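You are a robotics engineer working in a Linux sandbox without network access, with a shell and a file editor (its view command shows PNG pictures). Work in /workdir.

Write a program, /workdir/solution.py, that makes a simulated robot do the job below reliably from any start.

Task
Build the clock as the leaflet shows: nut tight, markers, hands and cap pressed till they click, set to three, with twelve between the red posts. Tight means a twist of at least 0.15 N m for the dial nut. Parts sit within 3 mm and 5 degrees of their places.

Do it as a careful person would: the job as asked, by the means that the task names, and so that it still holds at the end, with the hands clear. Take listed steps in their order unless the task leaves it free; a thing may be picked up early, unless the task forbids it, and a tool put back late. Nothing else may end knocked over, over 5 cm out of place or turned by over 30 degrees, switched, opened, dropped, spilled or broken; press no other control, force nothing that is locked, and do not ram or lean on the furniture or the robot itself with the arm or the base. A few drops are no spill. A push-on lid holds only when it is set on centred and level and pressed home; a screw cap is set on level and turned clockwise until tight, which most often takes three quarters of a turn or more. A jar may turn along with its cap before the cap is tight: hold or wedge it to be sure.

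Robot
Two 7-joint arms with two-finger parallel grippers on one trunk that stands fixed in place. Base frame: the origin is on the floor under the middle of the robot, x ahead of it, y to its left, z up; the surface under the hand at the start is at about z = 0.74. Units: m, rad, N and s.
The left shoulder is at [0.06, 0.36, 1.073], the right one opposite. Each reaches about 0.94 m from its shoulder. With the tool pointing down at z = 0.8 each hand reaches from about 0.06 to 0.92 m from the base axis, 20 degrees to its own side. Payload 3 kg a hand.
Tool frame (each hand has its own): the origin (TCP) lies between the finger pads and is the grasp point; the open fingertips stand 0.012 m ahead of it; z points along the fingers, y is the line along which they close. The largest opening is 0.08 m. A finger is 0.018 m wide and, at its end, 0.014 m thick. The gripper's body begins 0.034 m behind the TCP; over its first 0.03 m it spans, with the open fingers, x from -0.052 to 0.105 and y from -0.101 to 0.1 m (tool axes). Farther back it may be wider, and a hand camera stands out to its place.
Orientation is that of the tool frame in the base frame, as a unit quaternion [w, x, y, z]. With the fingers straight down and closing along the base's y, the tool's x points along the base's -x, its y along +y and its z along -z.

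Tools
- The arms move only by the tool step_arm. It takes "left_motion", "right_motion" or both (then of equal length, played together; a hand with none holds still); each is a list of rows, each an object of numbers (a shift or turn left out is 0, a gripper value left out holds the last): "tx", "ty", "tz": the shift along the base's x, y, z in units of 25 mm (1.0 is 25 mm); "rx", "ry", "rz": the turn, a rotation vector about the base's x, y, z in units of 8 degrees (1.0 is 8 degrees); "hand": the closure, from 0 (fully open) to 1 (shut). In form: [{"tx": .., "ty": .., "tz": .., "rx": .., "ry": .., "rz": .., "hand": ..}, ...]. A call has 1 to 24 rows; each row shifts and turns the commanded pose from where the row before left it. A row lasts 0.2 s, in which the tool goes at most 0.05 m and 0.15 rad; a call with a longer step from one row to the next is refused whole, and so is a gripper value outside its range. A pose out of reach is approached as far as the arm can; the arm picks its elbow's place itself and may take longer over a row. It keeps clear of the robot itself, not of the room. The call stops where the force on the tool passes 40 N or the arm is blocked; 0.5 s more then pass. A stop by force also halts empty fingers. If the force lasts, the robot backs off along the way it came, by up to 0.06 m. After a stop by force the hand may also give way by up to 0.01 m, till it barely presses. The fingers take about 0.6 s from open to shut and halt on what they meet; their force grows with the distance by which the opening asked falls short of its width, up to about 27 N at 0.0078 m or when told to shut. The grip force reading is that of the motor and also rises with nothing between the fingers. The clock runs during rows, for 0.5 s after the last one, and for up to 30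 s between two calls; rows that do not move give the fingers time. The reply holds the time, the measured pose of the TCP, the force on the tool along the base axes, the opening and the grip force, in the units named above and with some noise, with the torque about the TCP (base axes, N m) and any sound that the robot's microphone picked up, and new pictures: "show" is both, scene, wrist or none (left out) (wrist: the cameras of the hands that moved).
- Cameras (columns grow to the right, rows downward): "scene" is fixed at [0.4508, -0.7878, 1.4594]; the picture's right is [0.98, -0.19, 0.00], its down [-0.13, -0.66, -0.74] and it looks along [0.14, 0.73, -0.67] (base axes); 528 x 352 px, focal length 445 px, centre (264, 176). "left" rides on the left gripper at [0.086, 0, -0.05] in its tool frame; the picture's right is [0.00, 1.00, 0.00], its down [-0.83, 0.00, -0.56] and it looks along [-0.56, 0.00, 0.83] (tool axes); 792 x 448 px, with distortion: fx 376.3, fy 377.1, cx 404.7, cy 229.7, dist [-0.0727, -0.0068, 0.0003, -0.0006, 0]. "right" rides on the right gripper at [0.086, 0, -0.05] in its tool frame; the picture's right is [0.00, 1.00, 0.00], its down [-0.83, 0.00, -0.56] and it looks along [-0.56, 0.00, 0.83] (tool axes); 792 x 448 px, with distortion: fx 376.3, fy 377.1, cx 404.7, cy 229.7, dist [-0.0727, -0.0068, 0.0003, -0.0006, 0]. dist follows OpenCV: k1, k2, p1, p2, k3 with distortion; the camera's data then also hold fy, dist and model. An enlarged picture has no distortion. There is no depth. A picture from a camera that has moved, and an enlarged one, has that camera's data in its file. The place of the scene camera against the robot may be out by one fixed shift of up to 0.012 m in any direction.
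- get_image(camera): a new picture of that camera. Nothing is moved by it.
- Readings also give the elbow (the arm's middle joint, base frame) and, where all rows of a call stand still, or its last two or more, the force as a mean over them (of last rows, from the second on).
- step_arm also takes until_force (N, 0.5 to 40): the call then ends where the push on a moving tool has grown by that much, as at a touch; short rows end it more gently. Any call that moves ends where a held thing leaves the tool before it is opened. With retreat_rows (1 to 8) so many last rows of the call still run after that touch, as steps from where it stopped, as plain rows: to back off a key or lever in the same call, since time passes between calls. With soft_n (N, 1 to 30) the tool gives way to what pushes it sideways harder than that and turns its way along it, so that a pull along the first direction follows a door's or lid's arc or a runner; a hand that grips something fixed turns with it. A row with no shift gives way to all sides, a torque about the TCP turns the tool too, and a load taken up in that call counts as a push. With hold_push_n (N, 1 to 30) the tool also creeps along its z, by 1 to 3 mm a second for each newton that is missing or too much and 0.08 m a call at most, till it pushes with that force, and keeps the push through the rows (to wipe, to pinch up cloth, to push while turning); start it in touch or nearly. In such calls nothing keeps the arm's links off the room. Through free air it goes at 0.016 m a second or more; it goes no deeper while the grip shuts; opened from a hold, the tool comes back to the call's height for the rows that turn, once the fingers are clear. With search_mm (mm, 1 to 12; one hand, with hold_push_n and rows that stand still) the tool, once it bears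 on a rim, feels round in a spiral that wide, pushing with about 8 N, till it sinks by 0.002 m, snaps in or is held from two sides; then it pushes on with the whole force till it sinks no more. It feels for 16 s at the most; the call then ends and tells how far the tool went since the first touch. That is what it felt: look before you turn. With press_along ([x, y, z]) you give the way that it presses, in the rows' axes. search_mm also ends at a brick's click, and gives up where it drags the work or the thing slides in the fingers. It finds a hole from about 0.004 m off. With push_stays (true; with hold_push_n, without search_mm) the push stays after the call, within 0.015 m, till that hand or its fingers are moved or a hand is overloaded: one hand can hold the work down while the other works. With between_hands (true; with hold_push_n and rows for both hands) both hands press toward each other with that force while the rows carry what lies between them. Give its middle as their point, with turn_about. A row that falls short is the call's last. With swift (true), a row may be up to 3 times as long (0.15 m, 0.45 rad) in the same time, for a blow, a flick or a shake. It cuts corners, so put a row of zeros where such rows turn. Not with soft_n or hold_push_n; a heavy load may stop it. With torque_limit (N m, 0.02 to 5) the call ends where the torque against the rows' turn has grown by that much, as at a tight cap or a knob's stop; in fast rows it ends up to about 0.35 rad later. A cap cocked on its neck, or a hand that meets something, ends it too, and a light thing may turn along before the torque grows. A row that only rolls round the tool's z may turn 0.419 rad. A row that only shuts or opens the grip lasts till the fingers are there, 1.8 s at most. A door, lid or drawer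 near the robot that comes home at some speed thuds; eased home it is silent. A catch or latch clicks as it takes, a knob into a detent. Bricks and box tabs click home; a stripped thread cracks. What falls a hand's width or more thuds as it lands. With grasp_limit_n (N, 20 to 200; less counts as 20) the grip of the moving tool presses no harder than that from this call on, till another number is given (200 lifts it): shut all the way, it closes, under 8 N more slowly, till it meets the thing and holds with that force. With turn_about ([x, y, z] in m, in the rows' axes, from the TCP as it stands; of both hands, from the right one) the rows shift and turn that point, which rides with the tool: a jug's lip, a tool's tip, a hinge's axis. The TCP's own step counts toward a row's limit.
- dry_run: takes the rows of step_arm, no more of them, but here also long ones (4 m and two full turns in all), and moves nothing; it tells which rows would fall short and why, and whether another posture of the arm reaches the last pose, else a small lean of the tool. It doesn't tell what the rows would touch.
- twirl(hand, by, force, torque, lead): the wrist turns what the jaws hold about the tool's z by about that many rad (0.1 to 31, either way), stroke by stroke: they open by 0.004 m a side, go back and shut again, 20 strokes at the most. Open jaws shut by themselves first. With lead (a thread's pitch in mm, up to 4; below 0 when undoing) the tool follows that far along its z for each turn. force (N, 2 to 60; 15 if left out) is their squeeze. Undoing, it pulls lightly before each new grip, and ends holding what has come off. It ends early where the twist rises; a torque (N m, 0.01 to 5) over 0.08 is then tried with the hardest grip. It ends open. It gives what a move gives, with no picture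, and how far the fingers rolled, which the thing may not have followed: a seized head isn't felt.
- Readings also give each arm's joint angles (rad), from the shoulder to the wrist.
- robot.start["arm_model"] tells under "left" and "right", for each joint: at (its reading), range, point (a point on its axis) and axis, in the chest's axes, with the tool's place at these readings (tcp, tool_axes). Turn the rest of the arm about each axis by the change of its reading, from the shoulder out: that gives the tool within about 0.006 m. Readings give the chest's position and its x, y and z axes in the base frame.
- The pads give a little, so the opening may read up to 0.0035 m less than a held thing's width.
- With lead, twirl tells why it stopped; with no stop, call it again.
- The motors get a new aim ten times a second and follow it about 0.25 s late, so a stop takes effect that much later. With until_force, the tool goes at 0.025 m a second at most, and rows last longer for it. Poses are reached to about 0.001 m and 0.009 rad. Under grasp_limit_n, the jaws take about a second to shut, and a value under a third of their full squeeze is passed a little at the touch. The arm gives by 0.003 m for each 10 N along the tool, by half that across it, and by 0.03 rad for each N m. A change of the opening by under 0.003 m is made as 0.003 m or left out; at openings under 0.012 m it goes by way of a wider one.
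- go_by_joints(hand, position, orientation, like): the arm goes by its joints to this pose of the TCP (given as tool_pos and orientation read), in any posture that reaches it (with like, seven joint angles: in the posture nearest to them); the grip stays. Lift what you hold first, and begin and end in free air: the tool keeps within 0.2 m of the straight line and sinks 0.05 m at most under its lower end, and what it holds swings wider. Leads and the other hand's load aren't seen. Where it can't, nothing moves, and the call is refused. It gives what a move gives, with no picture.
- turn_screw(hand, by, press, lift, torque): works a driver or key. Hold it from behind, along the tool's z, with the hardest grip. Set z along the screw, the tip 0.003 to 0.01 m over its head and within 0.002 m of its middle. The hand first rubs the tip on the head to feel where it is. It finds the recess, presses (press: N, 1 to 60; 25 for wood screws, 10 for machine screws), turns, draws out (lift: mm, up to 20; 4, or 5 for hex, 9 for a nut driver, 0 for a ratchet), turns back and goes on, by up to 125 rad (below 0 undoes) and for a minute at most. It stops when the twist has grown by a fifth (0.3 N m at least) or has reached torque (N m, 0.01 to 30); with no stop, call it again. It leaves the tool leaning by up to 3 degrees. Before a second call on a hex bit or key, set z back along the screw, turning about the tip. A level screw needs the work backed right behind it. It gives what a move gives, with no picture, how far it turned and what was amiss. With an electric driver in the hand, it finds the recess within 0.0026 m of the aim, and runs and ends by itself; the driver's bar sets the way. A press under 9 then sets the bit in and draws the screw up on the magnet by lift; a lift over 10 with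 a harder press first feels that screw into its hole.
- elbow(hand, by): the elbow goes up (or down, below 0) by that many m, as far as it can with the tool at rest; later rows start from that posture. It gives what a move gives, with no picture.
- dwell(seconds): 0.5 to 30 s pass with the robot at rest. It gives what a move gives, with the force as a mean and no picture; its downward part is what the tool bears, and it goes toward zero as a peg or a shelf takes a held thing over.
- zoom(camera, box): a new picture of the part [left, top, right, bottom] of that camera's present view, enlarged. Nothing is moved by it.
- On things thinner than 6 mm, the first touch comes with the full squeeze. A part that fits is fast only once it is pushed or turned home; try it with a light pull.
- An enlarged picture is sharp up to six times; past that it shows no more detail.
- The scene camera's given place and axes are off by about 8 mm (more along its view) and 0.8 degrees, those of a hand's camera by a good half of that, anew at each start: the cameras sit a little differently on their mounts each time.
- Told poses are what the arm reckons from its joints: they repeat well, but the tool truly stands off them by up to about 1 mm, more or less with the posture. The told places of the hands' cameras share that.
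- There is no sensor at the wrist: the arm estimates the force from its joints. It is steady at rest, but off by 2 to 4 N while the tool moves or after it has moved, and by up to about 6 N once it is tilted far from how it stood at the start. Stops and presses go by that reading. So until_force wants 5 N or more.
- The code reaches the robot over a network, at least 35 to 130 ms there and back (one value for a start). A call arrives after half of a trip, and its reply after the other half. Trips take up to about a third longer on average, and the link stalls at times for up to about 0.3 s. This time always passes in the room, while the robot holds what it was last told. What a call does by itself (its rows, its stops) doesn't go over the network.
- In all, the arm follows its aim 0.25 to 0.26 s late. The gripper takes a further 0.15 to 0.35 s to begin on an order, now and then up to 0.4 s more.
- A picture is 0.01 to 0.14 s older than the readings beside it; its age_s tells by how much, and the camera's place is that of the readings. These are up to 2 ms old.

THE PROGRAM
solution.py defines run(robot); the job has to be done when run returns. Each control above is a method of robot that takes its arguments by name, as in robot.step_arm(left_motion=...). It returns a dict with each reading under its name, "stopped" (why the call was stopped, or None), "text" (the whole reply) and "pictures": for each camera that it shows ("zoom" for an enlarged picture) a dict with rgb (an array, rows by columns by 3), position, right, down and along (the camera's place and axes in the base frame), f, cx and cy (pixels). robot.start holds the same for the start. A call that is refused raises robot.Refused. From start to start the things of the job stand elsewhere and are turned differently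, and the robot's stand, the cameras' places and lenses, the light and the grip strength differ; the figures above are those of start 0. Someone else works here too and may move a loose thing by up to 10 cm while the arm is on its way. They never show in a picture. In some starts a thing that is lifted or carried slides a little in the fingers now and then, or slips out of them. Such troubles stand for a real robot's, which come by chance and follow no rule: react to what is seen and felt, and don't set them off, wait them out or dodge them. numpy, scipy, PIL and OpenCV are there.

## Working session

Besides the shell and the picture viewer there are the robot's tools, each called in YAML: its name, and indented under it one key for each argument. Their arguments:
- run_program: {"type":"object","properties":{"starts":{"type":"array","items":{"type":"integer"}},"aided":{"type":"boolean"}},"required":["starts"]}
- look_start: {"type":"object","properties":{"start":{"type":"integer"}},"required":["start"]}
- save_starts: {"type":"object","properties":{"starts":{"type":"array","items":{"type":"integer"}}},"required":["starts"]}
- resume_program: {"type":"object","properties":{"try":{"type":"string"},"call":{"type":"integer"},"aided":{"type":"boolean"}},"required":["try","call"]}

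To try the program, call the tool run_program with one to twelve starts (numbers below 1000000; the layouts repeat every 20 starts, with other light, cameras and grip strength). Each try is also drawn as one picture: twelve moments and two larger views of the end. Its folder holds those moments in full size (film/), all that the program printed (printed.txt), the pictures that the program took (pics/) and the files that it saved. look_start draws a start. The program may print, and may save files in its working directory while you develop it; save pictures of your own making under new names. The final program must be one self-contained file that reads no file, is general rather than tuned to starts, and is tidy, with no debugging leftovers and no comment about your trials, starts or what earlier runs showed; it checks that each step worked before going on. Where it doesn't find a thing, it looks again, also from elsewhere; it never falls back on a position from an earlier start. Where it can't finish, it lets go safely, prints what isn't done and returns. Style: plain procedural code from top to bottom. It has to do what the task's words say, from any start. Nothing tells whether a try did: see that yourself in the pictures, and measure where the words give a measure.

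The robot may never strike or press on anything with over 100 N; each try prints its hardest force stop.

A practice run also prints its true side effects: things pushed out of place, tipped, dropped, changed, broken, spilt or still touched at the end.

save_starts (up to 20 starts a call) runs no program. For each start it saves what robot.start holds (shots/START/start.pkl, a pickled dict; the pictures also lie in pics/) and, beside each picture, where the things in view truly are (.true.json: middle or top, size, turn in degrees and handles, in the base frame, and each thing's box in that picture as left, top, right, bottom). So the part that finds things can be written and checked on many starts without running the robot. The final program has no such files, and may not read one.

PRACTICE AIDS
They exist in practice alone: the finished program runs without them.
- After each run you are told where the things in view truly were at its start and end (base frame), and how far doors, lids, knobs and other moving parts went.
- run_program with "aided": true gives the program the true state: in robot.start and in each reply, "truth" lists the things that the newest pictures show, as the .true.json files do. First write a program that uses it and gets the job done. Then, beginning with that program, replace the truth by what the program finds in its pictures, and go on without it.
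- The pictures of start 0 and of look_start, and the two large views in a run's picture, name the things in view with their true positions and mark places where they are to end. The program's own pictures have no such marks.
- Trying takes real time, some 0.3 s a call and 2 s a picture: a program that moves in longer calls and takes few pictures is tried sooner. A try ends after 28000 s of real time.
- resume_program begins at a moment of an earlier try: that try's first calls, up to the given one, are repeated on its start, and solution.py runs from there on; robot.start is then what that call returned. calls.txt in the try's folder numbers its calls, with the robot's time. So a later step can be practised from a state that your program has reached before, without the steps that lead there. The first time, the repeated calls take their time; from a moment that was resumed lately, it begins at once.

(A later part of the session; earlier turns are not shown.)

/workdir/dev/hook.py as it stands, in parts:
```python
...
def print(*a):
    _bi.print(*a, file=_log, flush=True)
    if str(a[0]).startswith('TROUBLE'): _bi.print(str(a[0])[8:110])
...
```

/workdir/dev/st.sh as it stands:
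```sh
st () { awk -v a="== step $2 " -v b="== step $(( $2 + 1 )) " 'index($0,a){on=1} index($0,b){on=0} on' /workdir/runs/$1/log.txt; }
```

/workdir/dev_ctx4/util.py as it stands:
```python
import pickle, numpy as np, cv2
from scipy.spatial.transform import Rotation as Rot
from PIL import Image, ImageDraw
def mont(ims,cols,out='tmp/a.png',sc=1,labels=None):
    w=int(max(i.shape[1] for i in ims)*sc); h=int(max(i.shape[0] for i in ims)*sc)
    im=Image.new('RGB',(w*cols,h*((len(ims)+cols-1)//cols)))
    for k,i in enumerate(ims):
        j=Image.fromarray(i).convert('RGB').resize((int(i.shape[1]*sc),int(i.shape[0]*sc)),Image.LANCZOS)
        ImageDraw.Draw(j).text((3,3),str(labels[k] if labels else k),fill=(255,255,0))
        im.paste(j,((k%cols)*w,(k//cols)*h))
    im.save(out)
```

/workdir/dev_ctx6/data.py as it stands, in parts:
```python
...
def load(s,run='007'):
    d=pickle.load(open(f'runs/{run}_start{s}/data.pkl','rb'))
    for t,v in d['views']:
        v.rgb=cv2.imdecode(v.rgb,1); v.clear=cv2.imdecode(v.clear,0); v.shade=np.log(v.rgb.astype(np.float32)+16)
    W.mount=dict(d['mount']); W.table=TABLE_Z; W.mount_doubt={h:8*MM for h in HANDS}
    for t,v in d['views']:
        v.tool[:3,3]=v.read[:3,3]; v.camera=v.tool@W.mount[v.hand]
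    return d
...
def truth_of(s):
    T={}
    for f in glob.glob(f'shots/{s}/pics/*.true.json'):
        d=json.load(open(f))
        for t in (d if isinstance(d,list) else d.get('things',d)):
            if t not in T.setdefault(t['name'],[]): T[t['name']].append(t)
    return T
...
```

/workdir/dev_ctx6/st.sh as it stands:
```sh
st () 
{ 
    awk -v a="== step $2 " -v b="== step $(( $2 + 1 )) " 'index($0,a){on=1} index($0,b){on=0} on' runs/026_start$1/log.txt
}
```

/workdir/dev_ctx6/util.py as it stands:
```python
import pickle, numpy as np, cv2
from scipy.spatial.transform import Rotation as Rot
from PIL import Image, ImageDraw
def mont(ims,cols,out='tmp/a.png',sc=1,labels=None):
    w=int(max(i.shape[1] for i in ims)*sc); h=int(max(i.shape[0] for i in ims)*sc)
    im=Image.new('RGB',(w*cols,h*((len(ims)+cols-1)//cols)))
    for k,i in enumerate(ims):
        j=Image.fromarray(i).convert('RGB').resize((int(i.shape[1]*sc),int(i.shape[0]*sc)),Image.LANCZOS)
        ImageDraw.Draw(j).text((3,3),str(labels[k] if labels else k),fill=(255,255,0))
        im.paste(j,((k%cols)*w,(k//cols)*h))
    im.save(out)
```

```bash
cd /workdir; . dev/st.sh; for s in 19 20 21 22; do st 037_start59 $s | cut -c1-190; done
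```

```text
== step 19 hour hand call 677 real 598 elbow y 0.31
  #678 t942 step_arm 1{'hand': 0.7}  r [ 360.  -440.1 1049. ] F[ 1.  2. -1.] w24.3 
  #679 t943 step_arm 2  l [451.1 -45.9 880.4] F[-0.  0. -1.] w20.2 
  #680 t946 step_arm 13  l [ 500.1  350.6 1200.2] F[-1.  1. -1.] w20.2 
  #681 t947 step_arm 1  l [ 500.5  350.3 1199.9] F[ 0.  0. -1.] w20.2 
  #682 t948 go_by_joints 0 [ 0.03 -0.38 -0.    2.14 -0.01  1.38  0.03] l [ 500.2  349.8 1199.8] F[-1.  1. -0.] w20.2 
  #683 t949 step_arm 1  l [ 500.2  349.8 1199.9] F[-1.  0. -1.] w20.2 
  #684 t953 step_arm 18  r [602.7 177.8 880.1] F[ 0.  2. -0.] w24.3 
   part hour hand [602.57 176.9  756.86] 0.53 True
  #687 t955 step_arm 3  r [602.8 177.3 791.3] F[-0.  1.  0.] w24.3 
   part hour hand [602.34 176.74 757.87] 0.5 True
  #690 t958 step_arm 1  r [602.5 178.1 775. ] F[0. 2. 1.] w24.3 
  #691 t959 step_arm 6 {'until_force': 6.0} r [602.9 177.5 762.4] F[-1.  2. -0.] w24.3 
  #692 t960 step_arm 1{'hand': 1.0}  r [602.9 177.5 762.6] F[-1.  2.  0.] w12.9 
   grip [ 0.41 -0.01  5.09] 86 False
  #693 t962 step_arm 3  r [602.8 177.9 772.5] F[-1.  2. -1.] w12.9 
  #694 t963 step_arm 3  r [602.5 177.3 879.4] F[-0.  2. -2.] w12.9 
  #695 t965 step_arm 8  r [479.3 -99.5 880.4] F[ 0.  2. -1.] w12.9 
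  #696 t966 step_arm 1  r [479.7 -99.6 859.2] F[-1.  2. -0.] w12.9 
   dial [ 0.25 -0.08  0.4 ] 0.92
   held -0.0 [0.41 0.08 5.09] 7.0 0.36
   SLID? [ 0.1  -0.21 -0.07] 0 0.42
   SLID? [-0.16  0.08  0.1 ] 0 0.38
  #700 t969 step_arm 7  r [ 475.  -109.3  859.2] F[0. 2. 0.] w12.9 
   held -0.06 [ 0.37 -0.04  5.09] -0.8 0.34
   SLID? [ 0.11 -0.25 -0.08] 0 0.32
   SLID? [-0.08 -0.18 -0.4 ] 5 0.39
TROUBLE hour hand: the hour hand is not to be made out in the fingers
  #704 t973 step_arm 1  r [ 474.7 -108.9  880.3] F[0. 3. 0.] w12.9 
  #705 t974 step_arm 2  r [ 469.5 -111.   950.8] F[-0.  1.  0.] w12.9 
  #706 t976 go_by_joints 0 [0.38 0.08 0.13 2.27 0.14 1.03 0.42] r [ 469.6 -110.9  950.6] F[-1.  2. -1.] w12.9 
   cradle [ 487.4  -109.37  740.14] -0.2 0.88
  #709 t980 step_arm 9  r [603.2 177.5 880.2] F[-2.  1.  1.] w12.9 
  #710 t982 go_by_joints 0 [ 0.77  0.91  0.02  1.17 -0.02  1.06 -0.7 ] r [602.7 177.6 879.8] F[-0.  2. -1.] w12.9 
  #711 t983 step_arm 1  r [602.7 177.6 879.8] F[ 0.  2. -2.] w12.9 
  #712 t985 step_arm 6  r [602.7 177.8 774.9] F[-1.  2.  0.] w12.9 
  #713 t988 step_arm 12 {'until_force': 6.0} r [602.6 178.  762.5] F[-0.  2.  0.] w12.9 stopped in row 12 (right hand): the force on the tool changed by as much as was asked; the commanded p
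   set down 0 [ 0.11  0.47 -0.12]
  #714 t989 step_arm 1{'hand': 0.71375}  r [602.6 178.  762.4] F[0. 2. 0.] w23.0 
  #715 t990 step_arm 2  r [602.3 177.4 791.8] F[ 0.  2. -2.] w23.0 
  #716 t991 step_arm 3  r [602.6 177.2 880.6] F[-0.  3. -2.] w23.0 
  #717 t992 step_arm 1  r [602.5 177.5 880.7] F[-1.  2. -2.] w23.0 
  #718 t993 step_arm 1{'hand': 0.7}  r [602.5 177.5 880.7] F[-1.  2. -2.] w23.0 
  #719 t993 step_arm 1  r [602.7 177.6 879.8] F[-1.  2. -1.] w23.0 
   part hour hand [602.61 177.19 757.46] 0.53 True
  #722 t996 step_arm 3  r [602.3 177.3 791.4] F[ 0. -0.  1.] w23.0 
   part hour hand [602.62 177.62 757.18] 0.5 True
  #725 t998 step_arm 1  r [602.4 177.4 774.8] F[ 0.  2. -2.] w23.0 
  #726 t1000 step_arm 6 {'until_force': 6.0} r [602.8 177.4 762.3] F[-1.  1. -1.] w23.0 
  #727 t1001 step_arm 1{'hand': 1.0}  r [602.9 177.4 762.3] F[-0.  0. -0.] w12.9 
   grip [0.17 0.03 4.74] 86 False
  #728 t1002 step_arm 3  r [603.  177.4 772. ] F[-0.  2. -2.] w12.9 
  #729 t1003 step_arm 3  r [602.9 176.9 879.6] F[ 0.  1. -1.] w12.9 
  #730 t1005 step_arm 8  r [478.2 -98.7 879.8] F[ 1.  3. -1.] w12.9 
  #731 t1006 step_arm 1  r [478.8 -99.1 858.8] F[ 0.  2. -1.] w12.9 
   dial [-0.09 -0.28  0.08] 0.93
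   held -0.65 [-0.22  0.15  4.73] 7.6 0.42
   SLID? [ 0.03 -0.07 -0.46] 0 0.39
   SLID? [-0.22 -0.03 -0.29] 0 0.42
  #735 t1010 step_arm 7  r [ 474.2 -109.   859.3] F[-0.  3.  0.] w12.9 
   held -0.05 [0.14 0.04 4.74] -0.5 0.28
   SLID? [-0.06 -0.38 -0.29] 0 0.19
   SLID? [-0.01 -0.78 -0.96] 0 0.28
TROUBLE hour hand: the hour hand is not to be made out in the fingers
  #739 t1013 step_arm 1  r [ 474.  -109.5  880.3] F[-0.  1. -1.] w12.9 
  #740 t1014 step_arm 2  r [ 469.2 -111.1  951. ] F[-1.  2. -1.] w12.9 
  #741 t1017 go_by_joints 0 [ 0.52  0.08 -0.01  2.26  0.15  1.03  0.41] r [ 469.1 -110.6  952. ] F[-1.  2. -0.] w12.9 
   cradle [ 487.36 -109.33  739.97] -0.3 0.94
  #744 t1020 step_arm 9  r [603.  177.  879.5] F[-1.  2. -1.] w12.9 
  #745 t1023 go_by_joints 0 [ 0.75  0.91  0.04  1.17 -0.04  1.06 -0.7 ] r [603.  176.8 879.7] F[-0.  2. -1.] w12.9 
  #746 t1024 step_arm 1  r [602.9 176.9 879.8] F[-0.  2. -1.] w12.9 
  #747 t1026 step_arm 6  r [602.9 176.9 774.8] F[ 0.  2. -0.] w12.9 
  #748 t1028 step_arm 12 {'until_force': 6.0} r [603.  177.3 761.8] F[-0.  1.  0.] w12.9 stopped in row 12 (right hand): the force on the tool changed by as much as was asked; the commanded 
   set down 0 [ 0.52  0.41 -0.49]
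  #749 t1030 step_arm 1{'hand': 0.71375}  r [603.  177.3 761.7] F[-0.  1.  1.] w23.0 
  #750 t1031 step_arm 2  r [602.9 176.9 791.1] F[-0.  1. -2.] w23.0 
  #751 t1032 step_arm 3  r [602.3 176.4 880.6] F[-0.  2. -0.] w23.0 
  #752 t1032 step_arm 1  r [602.3 176.7 880.8] F[-1.  2. -0.] w23.0 
  #753 t1033 step_arm 1{'hand': 0.7}  r [602.4 176.7 880.9] F[-0.  2. -0.] w23.0 
  #754 t1034 step_arm 1  r [602.8 177.7 879.9] F[ 1.  2. -0.] w23.0 
   part hour hand [602.79 177.13 757.2 ] 0.53 True
  #757 t1036 step_arm 3  r [602.8 177.6 791. ] F[-0.  2. -0.] w23.0 
   part hour hand [602.61 177.24 757.37] 0.47 True
  #760 t1039 step_arm 3  r [602.9 177.3 879.5] F[ 1.  1. -1.] w23.0 
  #761 t1040 step_arm 3  r [604.8 174.7 953. ] F[-2.  3. -1.] w23.0 
  #762 t1043 go_by_joints 0 [0.59 0.98 0.2  0.88 0.2  1.42 1.19] r [605.4 173.8 952.3] F[-1.  3. -2.] w23.0 
  #768 t1050 step_arm 17  r [ 360.  -439.2 1049.8] F[ 1.  2. -2.] w23.0 
  #769 t1053 go_by_joints 0 [-0.25 -0.75 -0.01  2.8  -0.01  1.1  -0.26] r [ 360.3 -440.1 1049.9] F[-0.  2. -1.] w23.0 
  #770 t1056 step_arm 10  l [599.4 174.9 880.1] F[-0. -0. -1.] w20.2 
  #771 t1058 go_by_joints 0 [ 0.47  0.39 -0.09  2.06 -0.28  0.81 -0.98] l [600.1 174.7 879.5] F[-0. -1. -0.] w20.2 
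  #772 t1059 step_arm 1  l [600.2 174.8 875.2] F[-0. -0.  1.] w20.2 
  #775 t1061 step_arm 1  l [600.1 174.7 879.1] F[ 1. -0. -2.] w20.2 
  #776 t1062 step_arm 3  l [605.  174.8 880.3] F[-0. -0. -0.] w20.2 
  #777 t1065 go_by_joints 0 [0.28 0.46 0.02 1.91 0.08 1.02 0.26] l [605.2 175.2 879.8] F[ 0. -0.  0.] w20.2 
  #778 t1066 step_arm 1  l [605.2 175.2 874.6] F[ 0. -1.  0.] w20.2 
   stray hour hand [602.   177.5  756.89] [602.76 177.05 752.62] 0 153 0.51 True
  #781 t1074 step_arm 1  l [605.  175.3 880.1] F[ 0.  0. -1.] w20.2 
  #782 t1077 step_arm 10  l [ 499.3  349.8 1200.2] F[-0. -1. -1.] w20.2 
  #783 t1079 step_arm 6  r [ 510.2 -300.4 1079.8] F[-0.  2.  0.] w23.0 
  #789 t1084 step_arm 7  r [ 356.9 -405.3  880.2] F[ 0.  3. -1.] w23.0 
  #790 t1084 step_arm 1  r [ 356.  -405.2  867.6] F[-1.  2. -0.] w23.0 
  #793 t1086 step_arm 1  r [ 356.  -405.3  879.2] F[-1.  2. -1.] w23.0 
  #794 t1088 step_arm 3  r [ 356.7 -399.8  880.2] F[-0.  1. -1.] w23.0 
  #795 t1090 go_by_joints 0 [-0.29 -0.3   0.26  2.96 -0.28  0.61 -0.85] r [ 355.8 -400.4  879.9] F[-1.  1.  0.] w23.0 
  #796 t1090 step_arm 1  r [ 356.1 -400.1  867.8] F[ 0.  2. -0.] w23.0 
   stray hour hand [ 351.87 -403.41  752.54] [ 352.85 -403.18  752.79] 1 104 0.85 True
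  #799 t1098 step_arm 1{'hand': 0.7}  r [ 355.9 -400.2  867.9] F[ 0.  1. -0.] w23.0 
   plan right 84 40 0.0 0.011
  #800 t1099 step_arm 1  r [ 355.6 -400.7  879.7] F[-1.  2. -1.] w23.0 
  #801 t1101 step_arm 5  r [ 353.  -401.1  879.8] F[-1.  2. -1.] w23.0 
  #802 t1102 step_arm 2  r [ 352.8 -401.4  959.4] F[ 0.  1. -0.] w23.0 
  #803 t1103 go_by_joints 0 [-0.12 -0.65 -0.03  2.99 -0.02  0.8  -1.6 ] r [ 353.3 -402.   959.9] F[-0.  2. -0.] w23.0 
  #804 t1105 step_arm 2  r [ 352.9 -401.8  880. ] F[-0.  2. -1.] w23.0 
  #805 t1106 step_arm 5  r [ 353.8 -402.6  880.2] F[1. 1. 2.] w23.0 
  #806 t1111 step_arm 23 {'until_force': 6.0} r [ 353.4 -402.4  790.1] F[1. 1. 1.] w23.0 
  #807 t1114 step_arm 13 {'until_force': 6.0} r [ 353.3 -402.5  765.4] F[0. 2. 2.] w23.0 
  #808 t1116 step_arm 1{'hand': 1.0}  r [ 353.3 -402.5  765.4] F[0. 2. 2.] w12.8 
   grip [-4.93 -0.02  7.1 ] 84 False
  #809 t1117 step_arm 3  r [ 353.5 -402.1  775.2] F[ 1.  2. -0.] w12.8 
  #810 t1118 step_arm 3  r [ 353.  -402.3  880.8] F[2. 2. 0.] w12.8 
  #811 t1122 step_arm 16  r [602.6 178.3 878.5] F[-2.  2.  0.] w12.8 
  #812 t1123 step_arm 2  r [602.6 178.5 959.6] F[ 1.  2. -0.] w12.8 
  #813 t1124 go_by_joints 0 [ 0.8   0.82 -0.03  1.11  0.02  1.21 -0.73] r [602.2 178.  960. ] F[-0.  1. -2.] w12.8 
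  #814 t1126 step_arm 2  r [602.7 178.5 880.6] F[-1.  1.  0.] w12.8 
  #815 t1127 step_arm 5  r [601.9 176.7 879.5] F[ 2.  2. -0.] w12.8 right hand out of reach, approached as far as the arm can: row 3 (row 3: the arm is stretched; short by 0.001 m and 0.14 r
  #816 t1128 step_arm 6  r [600.6 175.8 871.3] F[-0.  1. -0.] w12.8 right hand out of reach, approached as far as the arm can: row 1 (row 1: the arm is stretched; short by 0.009 m and 0.017 
TROUBLE hour hand: the right hand fell short of its goal
  #818 t1129 step_arm 1  r [600.9 175.4 880.2] F[ 0.  1. -0.] w12.8 
  #819 t1132 step_arm 9  r [ 468.5 -110.3  950.9] F[-1.  3. -1.] w12.8 
  #820 t1134 go_by_joints 0 [0.48 0.08 0.03 2.27 0.14 1.03 0.41] r [ 469.3 -111.   951.1] F[-1.  1. -1.] w12.8 
   cradle [ 487.43 -109.53  740.02] -0.3 0.94
  #823 t1138 step_arm 9  r [480.  -98.7 880.3] F[-1.  3. -0.] w12.8 
  #824 t1139 step_arm 1  r [479.6 -99.4 862.9] F[1. 3. 1.] w12.8 
   dial [-0.01 -0.17  0.57] 0.99
   held -0.01 [-4.94  0.06  7.13] -0.2 0.93
  #828 t1143 step_arm 11  r [ 475.  -108.9  863.5] F[1. 2. 1.] w12.8 
   held 0.02 [-4.92  0.11  7.12] -0.1 0.91
   shaft [-1.45 -1.18  0.01] 0.15 0.05
  #831 t1145 step_arm 2  r [ 487.6 -109.1  853.8] F[ 2.  2. -1.] w12.8 
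  #832 t1150 step_arm 17 {'until_force': 6.0} r [ 487.6 -108.7  830.4] F[1. 0. 2.] w12.8 stopped in row 17 (right hand): the force on the tool changed by as much as was asked; the commanded 
   down [ 0.09  0.08 -0.32]
  #833 t1152 step_arm 8 {'hold_push_n': 20} r [ 487.9 -109.4  829.1] F[-2. 10. 19.] w12.8 heard: snap
   pushed 1
  #834 t1153 step_arm 1{'hand': 0.715}  r [ 487.7 -109.2  829. ] F[1. 2. 1.] w22.8 
  #835 t1154 step_arm 2  r [ 487.4 -116.6  851.4] F[1. 1. 0.] w22.8 
== step 20 minute hand call 836 real 738 elbow y 0.41
  #837 t1156 step_arm 1  r [ 487.6 -116.7  880.1] F[1. 2. 0.] w22.8 
  #838 t1160 step_arm 17  r [ 359.5 -440.  1049.8] F[-1.  2. -0.] w22.8 
  #839 t1162 step_arm 7  l [ 529.5  170.  1020.2] F[-1.  0. -0.] w20.2 
  #845 t1166 step_arm 1{'hand': 0.7}  l [ 529.8  169.8 1019.9] F[-1. -0. -1.] w24.1 
  #846 t1168 step_arm 4  l [602.8 176.5 880.4] F[-0.  0.  0.] w24.1 
  #847 t1171 go_by_joints 0 [ 0.33  0.35 -0.01  2.14  0.    0.65  1.89] l [603.  176.1 879.9] F[ 0.  0. -0.] w24.1 
   part minute hand [602.55 177.38 756.63] 0.84 True
  #850 t1173 step_arm 3  l [602.5 176.8 790.2] F[-0.  1. -0.] w24.1 
   part minute hand [602.73 177.38 756.76] 0.83 True
  #853 t1175 step_arm 1  l [603.2 178.1 774. ] F[-0.  1. -2.] w24.1 
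  #854 t1177 step_arm 6 {'until_force': 6.0} l [603.  177.9 761.3] F[-1. -0.  1.] w24.1 
  #855 t1178 step_arm 1{'hand': 1.0}  l [603.  177.9 761.4] F[-1. -0.  1.] w12.9 
   grip [0.53 0.   4.63] 89 False
  #856 t1179 step_arm 3  l [602.8 177.6 771.8] F[ 1. -1. -1.] w12.9 
  #857 t1180 step_arm 3  l [602.4 177.6 879. ] F[ 0. -0. -1.] w12.9 
  #858 t1182 step_arm 8  l [ 497.7 -118.1  880.2] F[-0.  2. -1.] w12.9 
  #859 t1188 go_by_joints 0 [ 0.79  0.54  0.04  1.83 -0.03  0.78 -1.42] l [ 497.2 -118.6  879.7] F[-0.  0. -2.] w12.9 
  #860 t1188 step_arm 1  l [ 497.3 -118.7  859.4] F[0. 1. 0.] w12.9 
   dial [ 0.19  0.39 -0.63] 0.95
   held -0.89 [-0.01 -0.02  4.66] -0.2 0.85
  #864 t1192 step_arm 7  l [ 487.4 -122.1  858.6] F[-1. -0. -0.] w12.9 
   held -0.9 [-0.02 -0.03  4.66] -0.1 0.87
   shaft [ 0.66 -0.43 -0.55] 0.93 0.66
  #867 t1194 step_arm 2  l [ 487.9 -109.2  850.4] F[-1. -0.  0.] w12.9 
  #868 t1197 step_arm 12 {'until_force': 6.0} l [ 488.  -110.1  834.5] F[-1.  1.  4.] w12.9 
   down [-0.3  -0.33 -0.88]
  #869 t1199 step_arm 8 {'hold_push_n': 20} l [ 487.8 -109.9  833.5] F[-7.  7. 19.] w12.9 heard: snap
   pushed 1
  #870 t1201 step_arm 1{'hand': 0.71375}  l [ 488.5 -110.2  833.4] F[-0.  0.  0.] w23.0 
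  #871 t1202 step_arm 2  l [ 487.9 -110.   852.6] F[-0.  1. -1.] w23.0 
== step 21 cap call 872 real 771 elbow y 0.37
  #873 t1204 step_arm 1{'hand': 0.7250000000000001}  l [ 488.  -110.3  853.5] F[-0.  0. -1.] w23.0 
  #874 t1205 step_arm 1  l [ 488.  -108.9  880.5] F[-0.  0. -0.] w23.0 
  #875 t1206 step_arm 5  l [545.8  58.6 880.5] F[-0. -0. -0.] w23.0 
  #876 t1209 go_by_joints 0 [ 0.58  0.35 -0.02  2.14  0.01  0.65 -0.76] l [545.9  58.9 880. ] F[-0.  0.  0.] w23.0 
   part cap [546.28  58.82 755.38] 0.93 True
  #879 t1212 step_arm 3  l [546.4  58.7 789.7] F[-0.  0.  0.] w23.0 
   part cap [546.62  58.29 755.88] 0.95 True
  #882 t1214 step_arm 1  l [546.4  59.4 773.9] F[-1.  1. -0.] w23.0 
  #883 t1216 step_arm 7 {'until_force': 6.0} l [546.2  60.  761.3] F[-1.  0.  0.] w23.0 
  #884 t1217 step_arm 1{'hand': 1.0}  l [546.2  60.  761.4] F[-1.  0. -0.] w10.5 
   grip [-0.41  0.01  4.21] -75 False
  #885 t1218 step_arm 3  l [546.4  59.5 771.5] F[ 0. -0. -2.] w10.5 
  #886 t1219 step_arm 3  l [545.6  59.9 878.4] F[ 0. -0. -1.] w10.5 
  #887 t1220 step_arm 5  l [ 488.7 -110.4  880.1] F[ 0. -0. -1.] w10.5 
  #888 t1221 step_arm 1  l [ 489.  -109.5  861.5] F[ 0. -0.  1.] w10.5 
   dial [-0.23  0.37 -0.12] 0.95
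   held -0.04 [-0.43 -0.03  4.22] 0.0 0.88
  #892 t1225 step_arm 7  l [ 487.5 -109.   860.4] F[-0.  0. -2.] w10.5 
   held -0.03 [-0.43 -0.01  4.21] 0.0 0.85
   shaft [-0.49  0.37 -0.12] 0.51 0.66
  #895 t1227 step_arm 1  l [ 487.6 -109.9  850.2] F[ 0. -0.  0.] w10.5 
  #896 t1228 step_arm 6 {'until_force': 6.0} l [ 488.  -109.8  843.4] F[ 1. -0.  4.] w10.5 
   down [ 0.86 -0.8  -0.53]
  #897 t1230 step_arm 8 {'hold_push_n': 20} l [ 488.1 -109.9  842.3] F[-4.  7. 21.] w10.5 heard: snap
   pushed 1
  #898 t1232 step_arm 1{'hand': 0.74375}  l [ 488.1 -109.8  842.4] F[-0.  1. -1.] w20.6 
  #899 t1233 step_arm 2  l [ 487.2 -109.7  861.3] F[-0.  0. -1.] w20.6 
== step 22 last look at the clock call 900 real 793 elbow y 0.28
  #901 t1235 step_arm 1  l [ 487.  -109.4  879.7] F[ 0.  0. -1.] w20.6 
  #902 t1236 step_arm 3  l [ 473.4 -111.1  965.1] F[-0. -0. -1.] w20.6 
   dial [ 0.32 -0.59 -0.04] 0.98
   final large marker 0.79
   final small marker 0.97
   final small marker 0.96
   final large marker 0.89
   final small marker 0.96
   final small marker 0.93
   final large marker 0.96
   final small marker 0.96
   final small marker 0.95
   final large marker 0.93
   final small marker 0.97
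   final small marker 0.98
   final cap 0.84
The hour hand is 0.1 degrees off 3. 1.0
The minute hand is 0.3 degrees off 12. 1.0
  #906 t1242 step_arm 13  l [ 500.1  350.6 1199.5] F[ 0.  0. -2.] w20.6 
  #907 t1242 step_arm 1  l [ 500.1  350.5 1199.5] F[-0.  1. -1.] w20.6 
  #908 t1244 go_by_joints 0 [-0.01 -0.38  0.03  2.13  0.01  1.39  0.02] l [ 500.3  350.4 1200. ] F[-1.  1. -1.] w20.6 
  #909 t1245 step_arm 1  l [ 500.5  350.1 1199.9] F[-1.  1. -1.] w20.6 
```

```bash
cd /workdir; cat dev/p3_find.py; cat dev/data.py; ls shots | wc -l; python3 - <<'E'
import json,glob,numpy as np,pickle
a=pickle.load(open('shots/0/start.pkl','rb'))['arm_model']['right']
print([j['range'] for j in a['joints']] if 'joints' in a else a)
for s in range(20):
    d={}
    for f in glob.glob(f'shots/{s}/pics/*.true.json'):
        t=json.load(open(f))
        for x in (t if isinstance(t,list) else t.get('things',[])):
            d[x['name']]=x
    print(s,[(n[:6],np.round(d[n].get('middle'),3)[:2].tolist(),round(float(np.hypot(d[n]['middle'][0]-.06,d[n]['middle'][1]+.36)),3)) for n in ('hour hand','clock movement') if n in d])
E
```

```text
# ---------------------------------------------------------------- finding things

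def middle_of(part, pose):
    return place(pose, -part.height / 2 * UP)


def turned(pose, angles):
    return [pose @ upright((0, 0, 0), angle) for angle in angles]


def tinted(tint, shades):
    """Which of these shades, given as the logarithms of red, green and blue, have this tint."""
    red, yellow = shades[..., 0] - shades[..., 1], shades[..., 1] - shades[..., 2]
    if tint == "red":
        return (red > 0.5) & (yellow < 0.35)
    if tint == "gold":
        return (yellow > 0.5) & (red < 0.55)
    return (np.abs(red) < 0.17) & (np.abs(yellow - 0.03) < 0.2)


def shades_at(view, points):
    pixels = project(view, points)
    return lookup(view.shade, pixels)[lookup(view.clear, pixels) > 0]


def tint_fits(view, name, pose):
    """Whether a good share of a part has its tint; the rest may glare or mirror what is near."""
    part = PARTS[name]
    radii = part.bore + np.array([0.3, 0.55, 0.8]) * (part.radius - part.bore)
    body = np.vstack([ring(radius, -share * part.height, 16) for radius in radii for share in (0.1, 0.5)])
    shades = shades_at(view, place(pose, body[:, :3]))
    around = shades_at(view, middle_of(part, pose) + ring(part.radius + 9 * MM, 0)[:, :3])
    if len(shades) < 10 or len(around) < 5:
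        return False
    fitting, lighter = tinted(part.tint, shades), shades.mean(1) - np.percentile(around.mean(1), 80)
    on_dark_case = name == "rubber washer" and apart(pose[:3, 3], W.movement[:3, 3]) < CASE_HALF
    if part.tint == "dark" and not on_dark_case:
        fitting &= lighter < -0.15
    if name == "large marker":
        fitting |= lighter > 0.15
    return fitting.mean() > 0.2


def find_patches(view, name, z):
    """The places at the height z where a picture has a patch of a part's tint and size, best first."""
    part = PARTS[name]
    points, shade, clear = plan_view(view, z, MM)
    shade = cv2.GaussianBlur(shade, (0, 0), 1)
    size = part.radius / MM
    alike = tinted(part.tint, shade) & (clear > 0)
    if part.tint == "dark":
        alike &= cv2.morphologyEx(shade.mean(2), cv2.MORPH_BLACKHAT, np.ones((4 * int(size) + 1,) * 2, np.uint8)) > 0.25
    alike = np.float32(alike)
    scores = cv2.GaussianBlur(alike, (0, 0), 0.6 * size) - cv2.GaussianBlur(alike, (0, 0), 1.5 * size)
    return peaks(points, scores, 0.28, 2 * int(size) + 1)


def flipped(part, pose):
    return pose @ frame(-part.height * UP, turn([np.pi, 0, 0]))


def resting_poses(part, middle):
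    """The ways in which a part may lie with its middle at this point."""
    pose, pivot = frame(middle + part.height / 2 * UP), -part.height / 2 * UP
    leans = (15, 30, 45, 60, 75, 90, 105) if part.height > 5 * MM else (12, 24, 36)
    return [pose, flipped(part, pose)] + [tipped(pose, lean * DEG * axis, pivot) for lean in leans
                                          for axis in heading(np.arange(0, 360, 15) * DEG)]


def aim_blade(views, part, pose, span=180):
    """Turns a hand about its hub, by up to so many degrees, to where the pictures show its blade. Also returns how well."""
    return search(views, partial(blade_outline, part), turned(pose, np.arange(-span, span + 1) * DEG), 0, 0.6 * MM)


def spot_stray(view, part, rough):
    """Looks in one picture for a part in any attitude near a point. Returns its middle and how well it shows."""
    outline = partial(round_outline, without_blade(part))
    middle = middle_of(part, search([view], outline, resting_poses(part, rough)[::3], 10 * MM, MM)[0])
    pose, score = search([view], outline, resting_poses(part, middle), 1.5 * MM, 0.5 * MM)
    return middle_of(part, pose), score


def evidence(views, outline, pose):
    """How many of an outline's points the pictures bear out, less a toll for each; unlike a share, it favours more detail."""
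    return sum((likeness([view], outline, pose) - 0.3) * len(traced(view, outline, pose)[0]) for view in views)


def fit_stray(views, part, rough):
    """A part in any attitude near a point, from two pictures. Returns its pose and how well it shows."""
    outline, tries, fits = partial(fallen_outline, part), [], []
    middle = spot_stray(views[0], part, rough)[0]
    axes = [5 * unit(middle - views[0].camera[:3, 3]), 0.3 * views[0].camera[:3, 0]]
    for pose in resting_poses(part, middle):
        pose = search(views[:1], outline, [pose], 4 * MM, 0.5 * MM)[0]
        tries.append(search(views, outline, [pose], 4 * MM, 0.25 * MM, axes)[0])
    leaning_tries = sorted(tries, key=lambda pose: -evidence(views, outline, pose))[:8]
    for pose, lean in [(tries[0], 0.0), *((pose, 6 * DEG) for pose in leaning_tries)]:
        for reach in (MM, 0.6 * MM):
            pose = fit(views, outline, pose, doubts(MM, MM, lean=lean, axes=pose[:3, :3]), reach)[0]
        fits += [pose, flipped(part, pose)]
    if len(part.blade):
        outline = partial(round_outline, part)
        fits = [aim_blade(views, part, pose)[0] for pose in fits]
        fits = [fit(views, outline, pose, doubts(MM, MM, 3 * DEG, 3 * DEG, axes=pose[:3, :3]), 0.6 * MM)[0] for pose in fits]
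    best = max(fits, key=lambda pose: evidence(views, outline, pose) * (1.1 if abs(wrap(lean_of(pose), np.pi / 2)) < 4 * DEG else 1))
    return best, likeness(views, partial(round_outline, part), best)


def find_parts(view, name, z=None, least=0.55):
    """The poses of all upright parts of this kind that a picture shows, best first."""
    part, found = PARTS[name], []
    outline = partial(round_outline, part)
    z = W.table + part.top if z is None else z
    for centre in circles(view, z, part.radius - 0.4 * part.bevel)[:60]:
        pose = upright(centre)
        if not tint_fits(view, name, pose):
            continue
        if len(part.blade):
            pose = aim_blade([view], part, pose)[0]
        pose = search([view], outline, [pose], 2 * MM, 0.5 * MM)[0]
        doubt = part_doubts(part, MM, 0) + doubts(ray=along_ray(view, centre, W.mount_doubt[view.hand]))
        pose = fit([view], outline, pose, doubt)[0]
        score = likeness([view], outline, pose)
        if score > least and all(apart(pose[:3, 3], other[:3, 3]) > part.radius for _, other in found):
            found.append((score, pose))
    W.scores = sorted([round(s, 2) for s, _ in found])[::-1]
    return [pose for _, pose in sorted(found, key=lambda item: -item[0])]


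def find_panel(view, z):
    """The panel by its circle of holes, or None."""
    points, shade, clear = plan_view(view, z, MM)
    light = shade[..., 2]
    depth = cv2.morphologyEx(light, cv2.MORPH_BLACKHAT, np.ones((13, 13), np.uint8)) * clear
    holes = peaks(points, cv2.GaussianBlur(depth, (0, 0), 1.5), 0.5, 13)[:200]
    best, best_seen = None, 0.5
    for centre in holes:
        spokes = (holes - centre)[np.abs(np.linalg.norm(holes - centre, axis=1) - HOLE_CIRCLE) < 5 * MM]
        votes = np.exp(12j * bearing(spokes.T)).sum()
        if abs(votes) > 5:
            poses = turned(upright(centre, np.angle(votes) / 12), np.array([-30, 0, 30]) * DEG)
            pose = search([view], panel_outline, poses, 3 * MM, 1.5 * MM)[0]
            pose, seen = fit([view], panel_outline, pose, doubts(5 * MM, 10 * MM, 3 * DEG), 4 * MM)
            if seen > best_seen:
                best, best_seen = pose, seen
    return best


def find_cradle(view):
    """The cradle by its red posts, with x toward the side between them, or None."""
    points, shade, clear = plan_view(view, W.table + 45 * MM, MM)
    red = np.float32((shade[..., 0] - shade[..., 1] > 0.6) & (shade[..., 1] - shade[..., 2] < 0.25)) * clear
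    posts = peaks(points, cv2.GaussianBlur(red, (0, 0), 9), 0.45, 41)[:6]
    spacing, best, best_seen = POST[0] + POST[1], None, 0.45
    for a in posts:
        for b in posts:
            if abs(apart(a, b) - spacing) < 20 * MM:
                yaw = bearing(b - a) - np.pi / 2
                centre = np.r_[((a + b - spacing * heading(yaw)) / 2)[:2], W.table]
                poses = turned(upright(centre, yaw), np.arange(-5, 6) * DEG)
                pose = search([view], cradle_outline, poses, 14 * MM, MM)[0]
                pose, seen = fit([view], cradle_outline, pose, doubts(2 * MM, 2 * MM, 2 * DEG), 1.5 * MM)
                if seen > best_seen:
                    best, best_seen = pose, seen
    return best


def leaning(pose, angles, count=12):
    """A pose and the same one tipped by each angle to all sides, about the middle of the movement's case."""
    middle = frame((0, 0, CASE_HEIGHT / 2))
    return [pose] + [pose @ middle @ frame(rotation=turn(angle * axis)) @ inverse(middle)
                     for angle in angles for axis in heading(np.arange(count) * 2 * np.pi / count)]


def find_movements(view):
    """Places where a dark case with a brass shaft over it may stand, best first."""
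    points, shade, clear = plan_view(view, W.table + 20 * MM, MM)
    light = shade.mean(2)
    bright = cv2.dilate(cv2.GaussianBlur(light, (0, 0), 5), np.ones((91, 91), np.uint8))
    dark = np.float32((light < bright - 0.55) & (np.abs(shade[..., 0] - shade[..., 2]) < 0.22)) * clear
    scores = cv2.GaussianBlur(dark, (0, 0), 14) - cv2.GaussianBlur(dark, (0, 0), 45)
    found = []
    for centre in peaks(points, scores, 0.22, 51)[:5]:
        poses = turned(upright(np.r_[centre[:2], W.table + BOARD]), np.arange(0, 90, 5) * DEG)
        pose, score = search([view], case_outline, poses, 12 * MM, 2 * MM)
        if score > 0.3:
            found.append((score, pose))
    return [pose for _, pose in sorted(found, key=lambda item: -item[0])]


def fit_movement(views, rough):
    """The movement, level or tipped, with x toward its hanger, and the share of its outline that was seen."""
    best, best_seen = rough, 0.0
    for lift in (-8 * MM, -2 * MM, 4 * MM):
        poses = leaning(frame(lift * UP) @ rough, np.arange(6, 32, 6) * DEG, 16)
        pose = search(views, case_outline, poses, 12 * MM, 2 * MM)[0]
        pose = search(views, case_outline, turned(pose, np.arange(0, 90, 3) * DEG), 4 * MM, 2 * MM)[0]
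        pose = fit(views, case_outline, pose, doubts(3 * MM, 3 * MM, 5 * DEG, 5 * DEG), 5 * MM)[0]
        pose = search(views, movement_outline, turned(pose, np.arange(4) * np.pi / 2), 0, MM)[0]
        pose, seen = fit(views, movement_outline, pose, doubts(2 * MM, 2 * MM, 3 * DEG, 3 * DEG), 1.5 * MM)
        if seen > best_seen:
            best, best_seen = pose, seen
    return best, best_seen


# ---------------------------------------------------------------- calibrating the hand cameras

def solve_mount(views, outlines, marks, size_known):
    """The camera's true place on the hand, from upright round marks seen at several turns of the wrist.
    Returns the marks' true places and how closely the pictures agree."""
    def group(eye):
        return np.vstack([carried(frame(mark), outline(eye - mark)) for outline, mark in zip(outlines, marks)])

    def moved(x):
        return marks + np.c_[x[7:].reshape(-1, 2), np.full(len(marks), x[6])]

    def misses(x):
        for view in views:
            view.camera = view.tool @ W.mount[hand] @ nudge(x)
        places = moved(x)
        off = [(project(view, places[index]) - pixel) / pixels_per_metre(view, places[index])
               for view, index, pixel in sightings]
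        rise, growth = places[0, 2] - height, np.sqrt(places.var(0).sum()) - size
        known = [rise, 10 * growth] if size_known else [5 * rise]
        return np.r_[np.ravel(off), 1e-3 * x, known] / MM

    hand, size, height, spread = views[0].hand, np.sqrt(marks.var(0).sum()), marks[0, 2], np.inf
    for span in (24 * MM, 2 * MM):
        sightings = []
        for view in views:
            shift = search([view], group, [frame()], span, span / 12)[0][:3, 3]
            for index, (outline, mark) in enumerate(zip(outlines, marks)):
                pose = search([view], outline, [frame(mark + shift)], 2 * MM + span / 8, 0.5 * MM)[0]
                pose, seen = fit([view], outline, pose, doubts(2 * MM, ray=along_ray(view, mark, span / 2)))
                if seen > 0.6:
                    sightings.append((view, index, project(view, pose[:3, 3])))
        if len(sightings) < 0.6 * len(views) * len(marks):
            return marks, np.inf
        x = least_squares(misses, np.zeros(7 + 2 * len(marks)), loss="soft_l1", f_scale=0.3, x_scale=MM).x
        spread = np.percentile(np.abs(misses(x)[:2 * len(sightings)]), 85) * MM
        marks = moved(x)
        W.mount[hand] = W.mount[hand] @ nudge(x)
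    return marks, spread
import sys,glob,pickle; sys.path.insert(0,'dev')
from util import mont
def load_main():
    src=''.join(open(f).read() for f in sorted(glob.glob('dev/p[0-9]*.py')))
    open('tmp/main.py','w').write(src)
    return src
load_main(); sys.path.insert(0,'tmp')
from main import *
def load(s,run='007'):
    d=pickle.load(open(f'runs/{run}_start{s}/data.pkl','rb'))
    for t,v in d['views']:
        v.rgb=cv2.imdecode(v.rgb,1); v.clear=cv2.imdecode(v.clear,0); v.shade=np.log(v.rgb.astype(np.float32)+16)
    W.mount=dict(d['mount']); W.table=TABLE_Z; W.mount_doubt={h:8*MM for h in HANDS}
    for t,v in d['views']:
        v.tool[:3,3]=v.read[:3,3]; v.camera=v.tool@W.mount[v.hand]
    return d
STARTS=[1,3,4,10,14,18]
def rgb_of(v): return np.clip(np.exp(v.shade)-16,0,255).astype('u1')
def draw(v,items,im=None,r=1):
    im=rgb_of(v).copy() if im is None else im
    for outline,pose in items:
        pts,px,n=traced(v,outline,pose)
        for p in px:
            if np.abs(p).max()<5000: cv2.circle(im,(int(round(p[0]*16)),int(round(p[1]*16))),r*16,(0,255,255),-1,cv2.LINE_AA,4)
    return im
def ring_outline(r): return lambda eye: ring(r,0,24)
np.set_printoptions(suppress=True,linewidth=170)
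import json
def truth_of(s):
    T={}
    for f in glob.glob(f'shots/{s}/pics/*.true.json'):
        d=json.load(open(f))
        for t in (d if isinstance(d,list) else d.get('things',d)):
            if t not in T.setdefault(t['name'],[]): T[t['name']].append(t)
    return T
def tune(make,p0,items,reach=(2*MM,MM,.6*MM,.5*MM)):
    """make(p)->outline ; items: (views,pose,doubt). p in mm"""
    p=np.array(p0,float); xs=[np.zeros(len(d)) for _,_,d in items]
    def pose_of(pose,d,x):
        sh,sp=(x@d).reshape(2,3); return frame(pose[:3,3]+sh,turn(sp)@pose[:3,:3])
    for r in reach:
        obs=[]
        for k,(vs,pose,d) in enumerate(items):
            P=pose_of(pose,d,xs[k])
            for v in vs:
                eye=place(inverse(P),v.camera[:3,3]); pts,px,n=traced(v,make(p*MM),P); sc=pixels_per_metre(v,P[:3,3])
                f,sure,seen=nearby_edges(v,px,n,max(2,r*sc)); obs.append((k,v,eye,px+f[:,None]*n,n,np.sqrt(sure*seen)/sc/MM))
        cuts=np.cumsum([len(p)]+[len(x) for x in xs])[:-1]
        def res(y):
            q,*X=np.split(y,cuts); o=make(q*MM); out=[0.01*(q-p0),0.1*np.concatenate(X)]
            for k,v,eye,tg,n,w in obs:
                e=o(eye)
                out.append(((project(v,place(pose_of(items[k][1],items[k][2],X[k]),e[:,:3]))-tg)*n).sum(1)*w if len(e)==len(n) else np.zeros(len(n)))
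            return np.concatenate(out)
        y=least_squares(res,np.r_[p,np.concatenate(xs)],loss='cauchy',f_scale=r/MM/3,max_nfev=12).x
        p,*xs=np.split(y,cuts)
    return p,[pose_of(pose,d,x) for (_,pose,d),x in zip(items,xs)]
20
{'at': [0.14451, -0.01134, 0.0829, 2.01498, -0.0014, 1.13743, 0.22916], 'range': [[-2.86234, 2.86234], [-1.72788, 1.72788], [-2.86234, 2.86234], [0.10472, 3.03687], [-2.86234, 2.86234], [-0.57596, 3.12414], [-3.64774, 2.07694]], 'point': [[0.06, -0.36, 0.0], [0.06, -0.36, 0.0], [0.0565, -0.3605, 0.316], [0.1368, -0.3419, 0.3169], [0.5102, -0.2556, 0.2307], [0.5102, -0.2556, 0.2307], [0.596, -0.2359, 0.1237]], 'axis': [[0.0, 0.0, 1.0], [-0.144, 0.9896, 0.0], [-0.0112, -0.0016, 0.9999], [-0.2254, 0.9743, -0.0009], [0.8845, 0.2043, -0.4196], [-0.226, 0.9741, -0.0023], [0.0008, -0.0021, -1.0]], 'slides': [False, False, False, False, False, False, False], 'tcp': [0.5961, -0.2362, 0.0237], 'tool_axes': [[-1.0, 0.0011, -0.0008], [0.0011, 1.0, -0.0021], [0.0008, -0.0021, -1.0]]}Traceback (most recent call last):
  File "<stdin>", line 10, in <module>
    return _wrapfunc(a, 'round', decimals=decimals, out=out)
    return _wrapit(obj, method, *args, **kwds)
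    result = getattr(arr, method)(*args, **kwds)
TypeError: unsupported operand type(s) for *: 'NoneType' and 'float'
```

```bash
cd /workdir; cat > dev/t26.py <<'E'
exec(open('dev/data.py').read())
for s in range(20):
    T=truth_of(s); out=[]
    for n in ('hour hand','minute hand','clock cradle','cap'):
        if n in T:
            x=T[n][0]; m=x.get('middle') or x.get('top')
            out.append((n[:6],m[:2],x.get('turn',x.get('turned')),round(float(np.hypot(m[0]-.06,m[1]+.36)),3)))
    print(s,out)
print(T['hour hand'] if 'hour hand' in T else T.keys())
E
python3 dev/t26.py
```

```text
Traceback (most recent call last):
  File "/workdir/dev/t26.py", line 7, in <module>
    out.append((n[:6],m[:2],x.get('turn',x.get('turned')),round(float(np.hypot(m[0]-.06,m[1]+.36)),3)))
                      ~^^^^
TypeError: 'NoneType' object is not subscriptable
```

```bash
cd /workdir; head -c 900 shots/3/pics/*scene.true.json; echo; sed -i "s/m=x.get('middle') or x.get('top')/m=x.get('pos') or x.get('position') or x.get('centre') or x.get('center')/" dev/t26.py; python3 dev/t26.py 2>&1 | tail -22
```

```text
{"time_s": 0.0, "things": [{"name": "clock cradle", "centre": [0.636, -0.062, 0.772], "size": [0.206, 0.206, 0.063], "yaw": 4.0, "tilt": 0, "foot_top_z": [0.74, 0.803], "box": [208, 109, 339, 221]}, {"name": "clock movement", "centre": [0.566, -0.305, 0.779], "size": [0.055, 0.074, 0.06], "yaw": 93.0, "tilt": 0, "foot_top_z": [0.749, 0.809], "box": [272, 245, 317, 283]}, {"name": "rubber washer", "centre": [0.713, 0.261, 0.758], "size": [0.026, 0.026, 0.004], "yaw": -89.0, "tilt": 0, "foot_top_z": [0.756, 0.76], "box": [242, 74, 252, 81]}, {"name": "poured panel", "centre": [0.739, -0.351, 0.792], "size": [0.18, 0.18, 0.006], "yaw": -95.0, "tilt": 0, "foot_top_z": [0.789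, 0.795], "box": [324, 191, 466, 300]}, {"name": "brass washer", "centre": [0.714, 0.207, 0.757], "size": [0.022, 0.022, 0.002], "yaw": -89.0, "tilt": 0, "foot_top_z": [0.756, 0.758], "box": [251, 86, 260, 92]}, {"name": 
0 [('clock ', [0.66, -0.115], None, 0.648)]
1 [('clock ', [0.484, -0.016], None, 0.546)]
2 [('clock ', [0.593, -0.065], None, 0.609)]
3 [('clock ', [0.636, -0.062], None, 0.649)]
4 [('clock ', [0.678, -0.002], None, 0.714)]
5 [('clock ', [0.682, -0.064], None, 0.689)]
6 [('clock ', [0.517, -0.105], None, 0.523)]
7 [('clock ', [0.57, -0.125], None, 0.562)]
8 [('clock ', [0.593, -0.129], None, 0.581)]
9 [('clock ', [0.652, -0.119], None, 0.639)]
10 [('clock ', [0.512, -0.119], None, 0.512)]
11 [('clock ', [0.619, -0.106], None, 0.614)]
12 [('clock ', [0.592, -0.118], None, 0.584)]
13 [('clock ', [0.586, -0.086], None, 0.593)]
14 [('clock ', [0.593, -0.047], None, 0.618)]
15 [('clock ', [0.603, -0.171], None, 0.575)]
16 [('clock ', [0.523, -0.06], None, 0.552)]
17 [('clock ', [0.627, 0.01], None, 0.677)]
18 [('clock ', [0.572, -0.077], None, 0.585)]
19 [('clock ', [0.49, -0.11], None, 0.497)]
dict_keys(['clock cradle', 'clock movement', 'rubber washer', 'poured panel', 'brass washer', 'dial nut', 'large marker', 'small marker'])
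```

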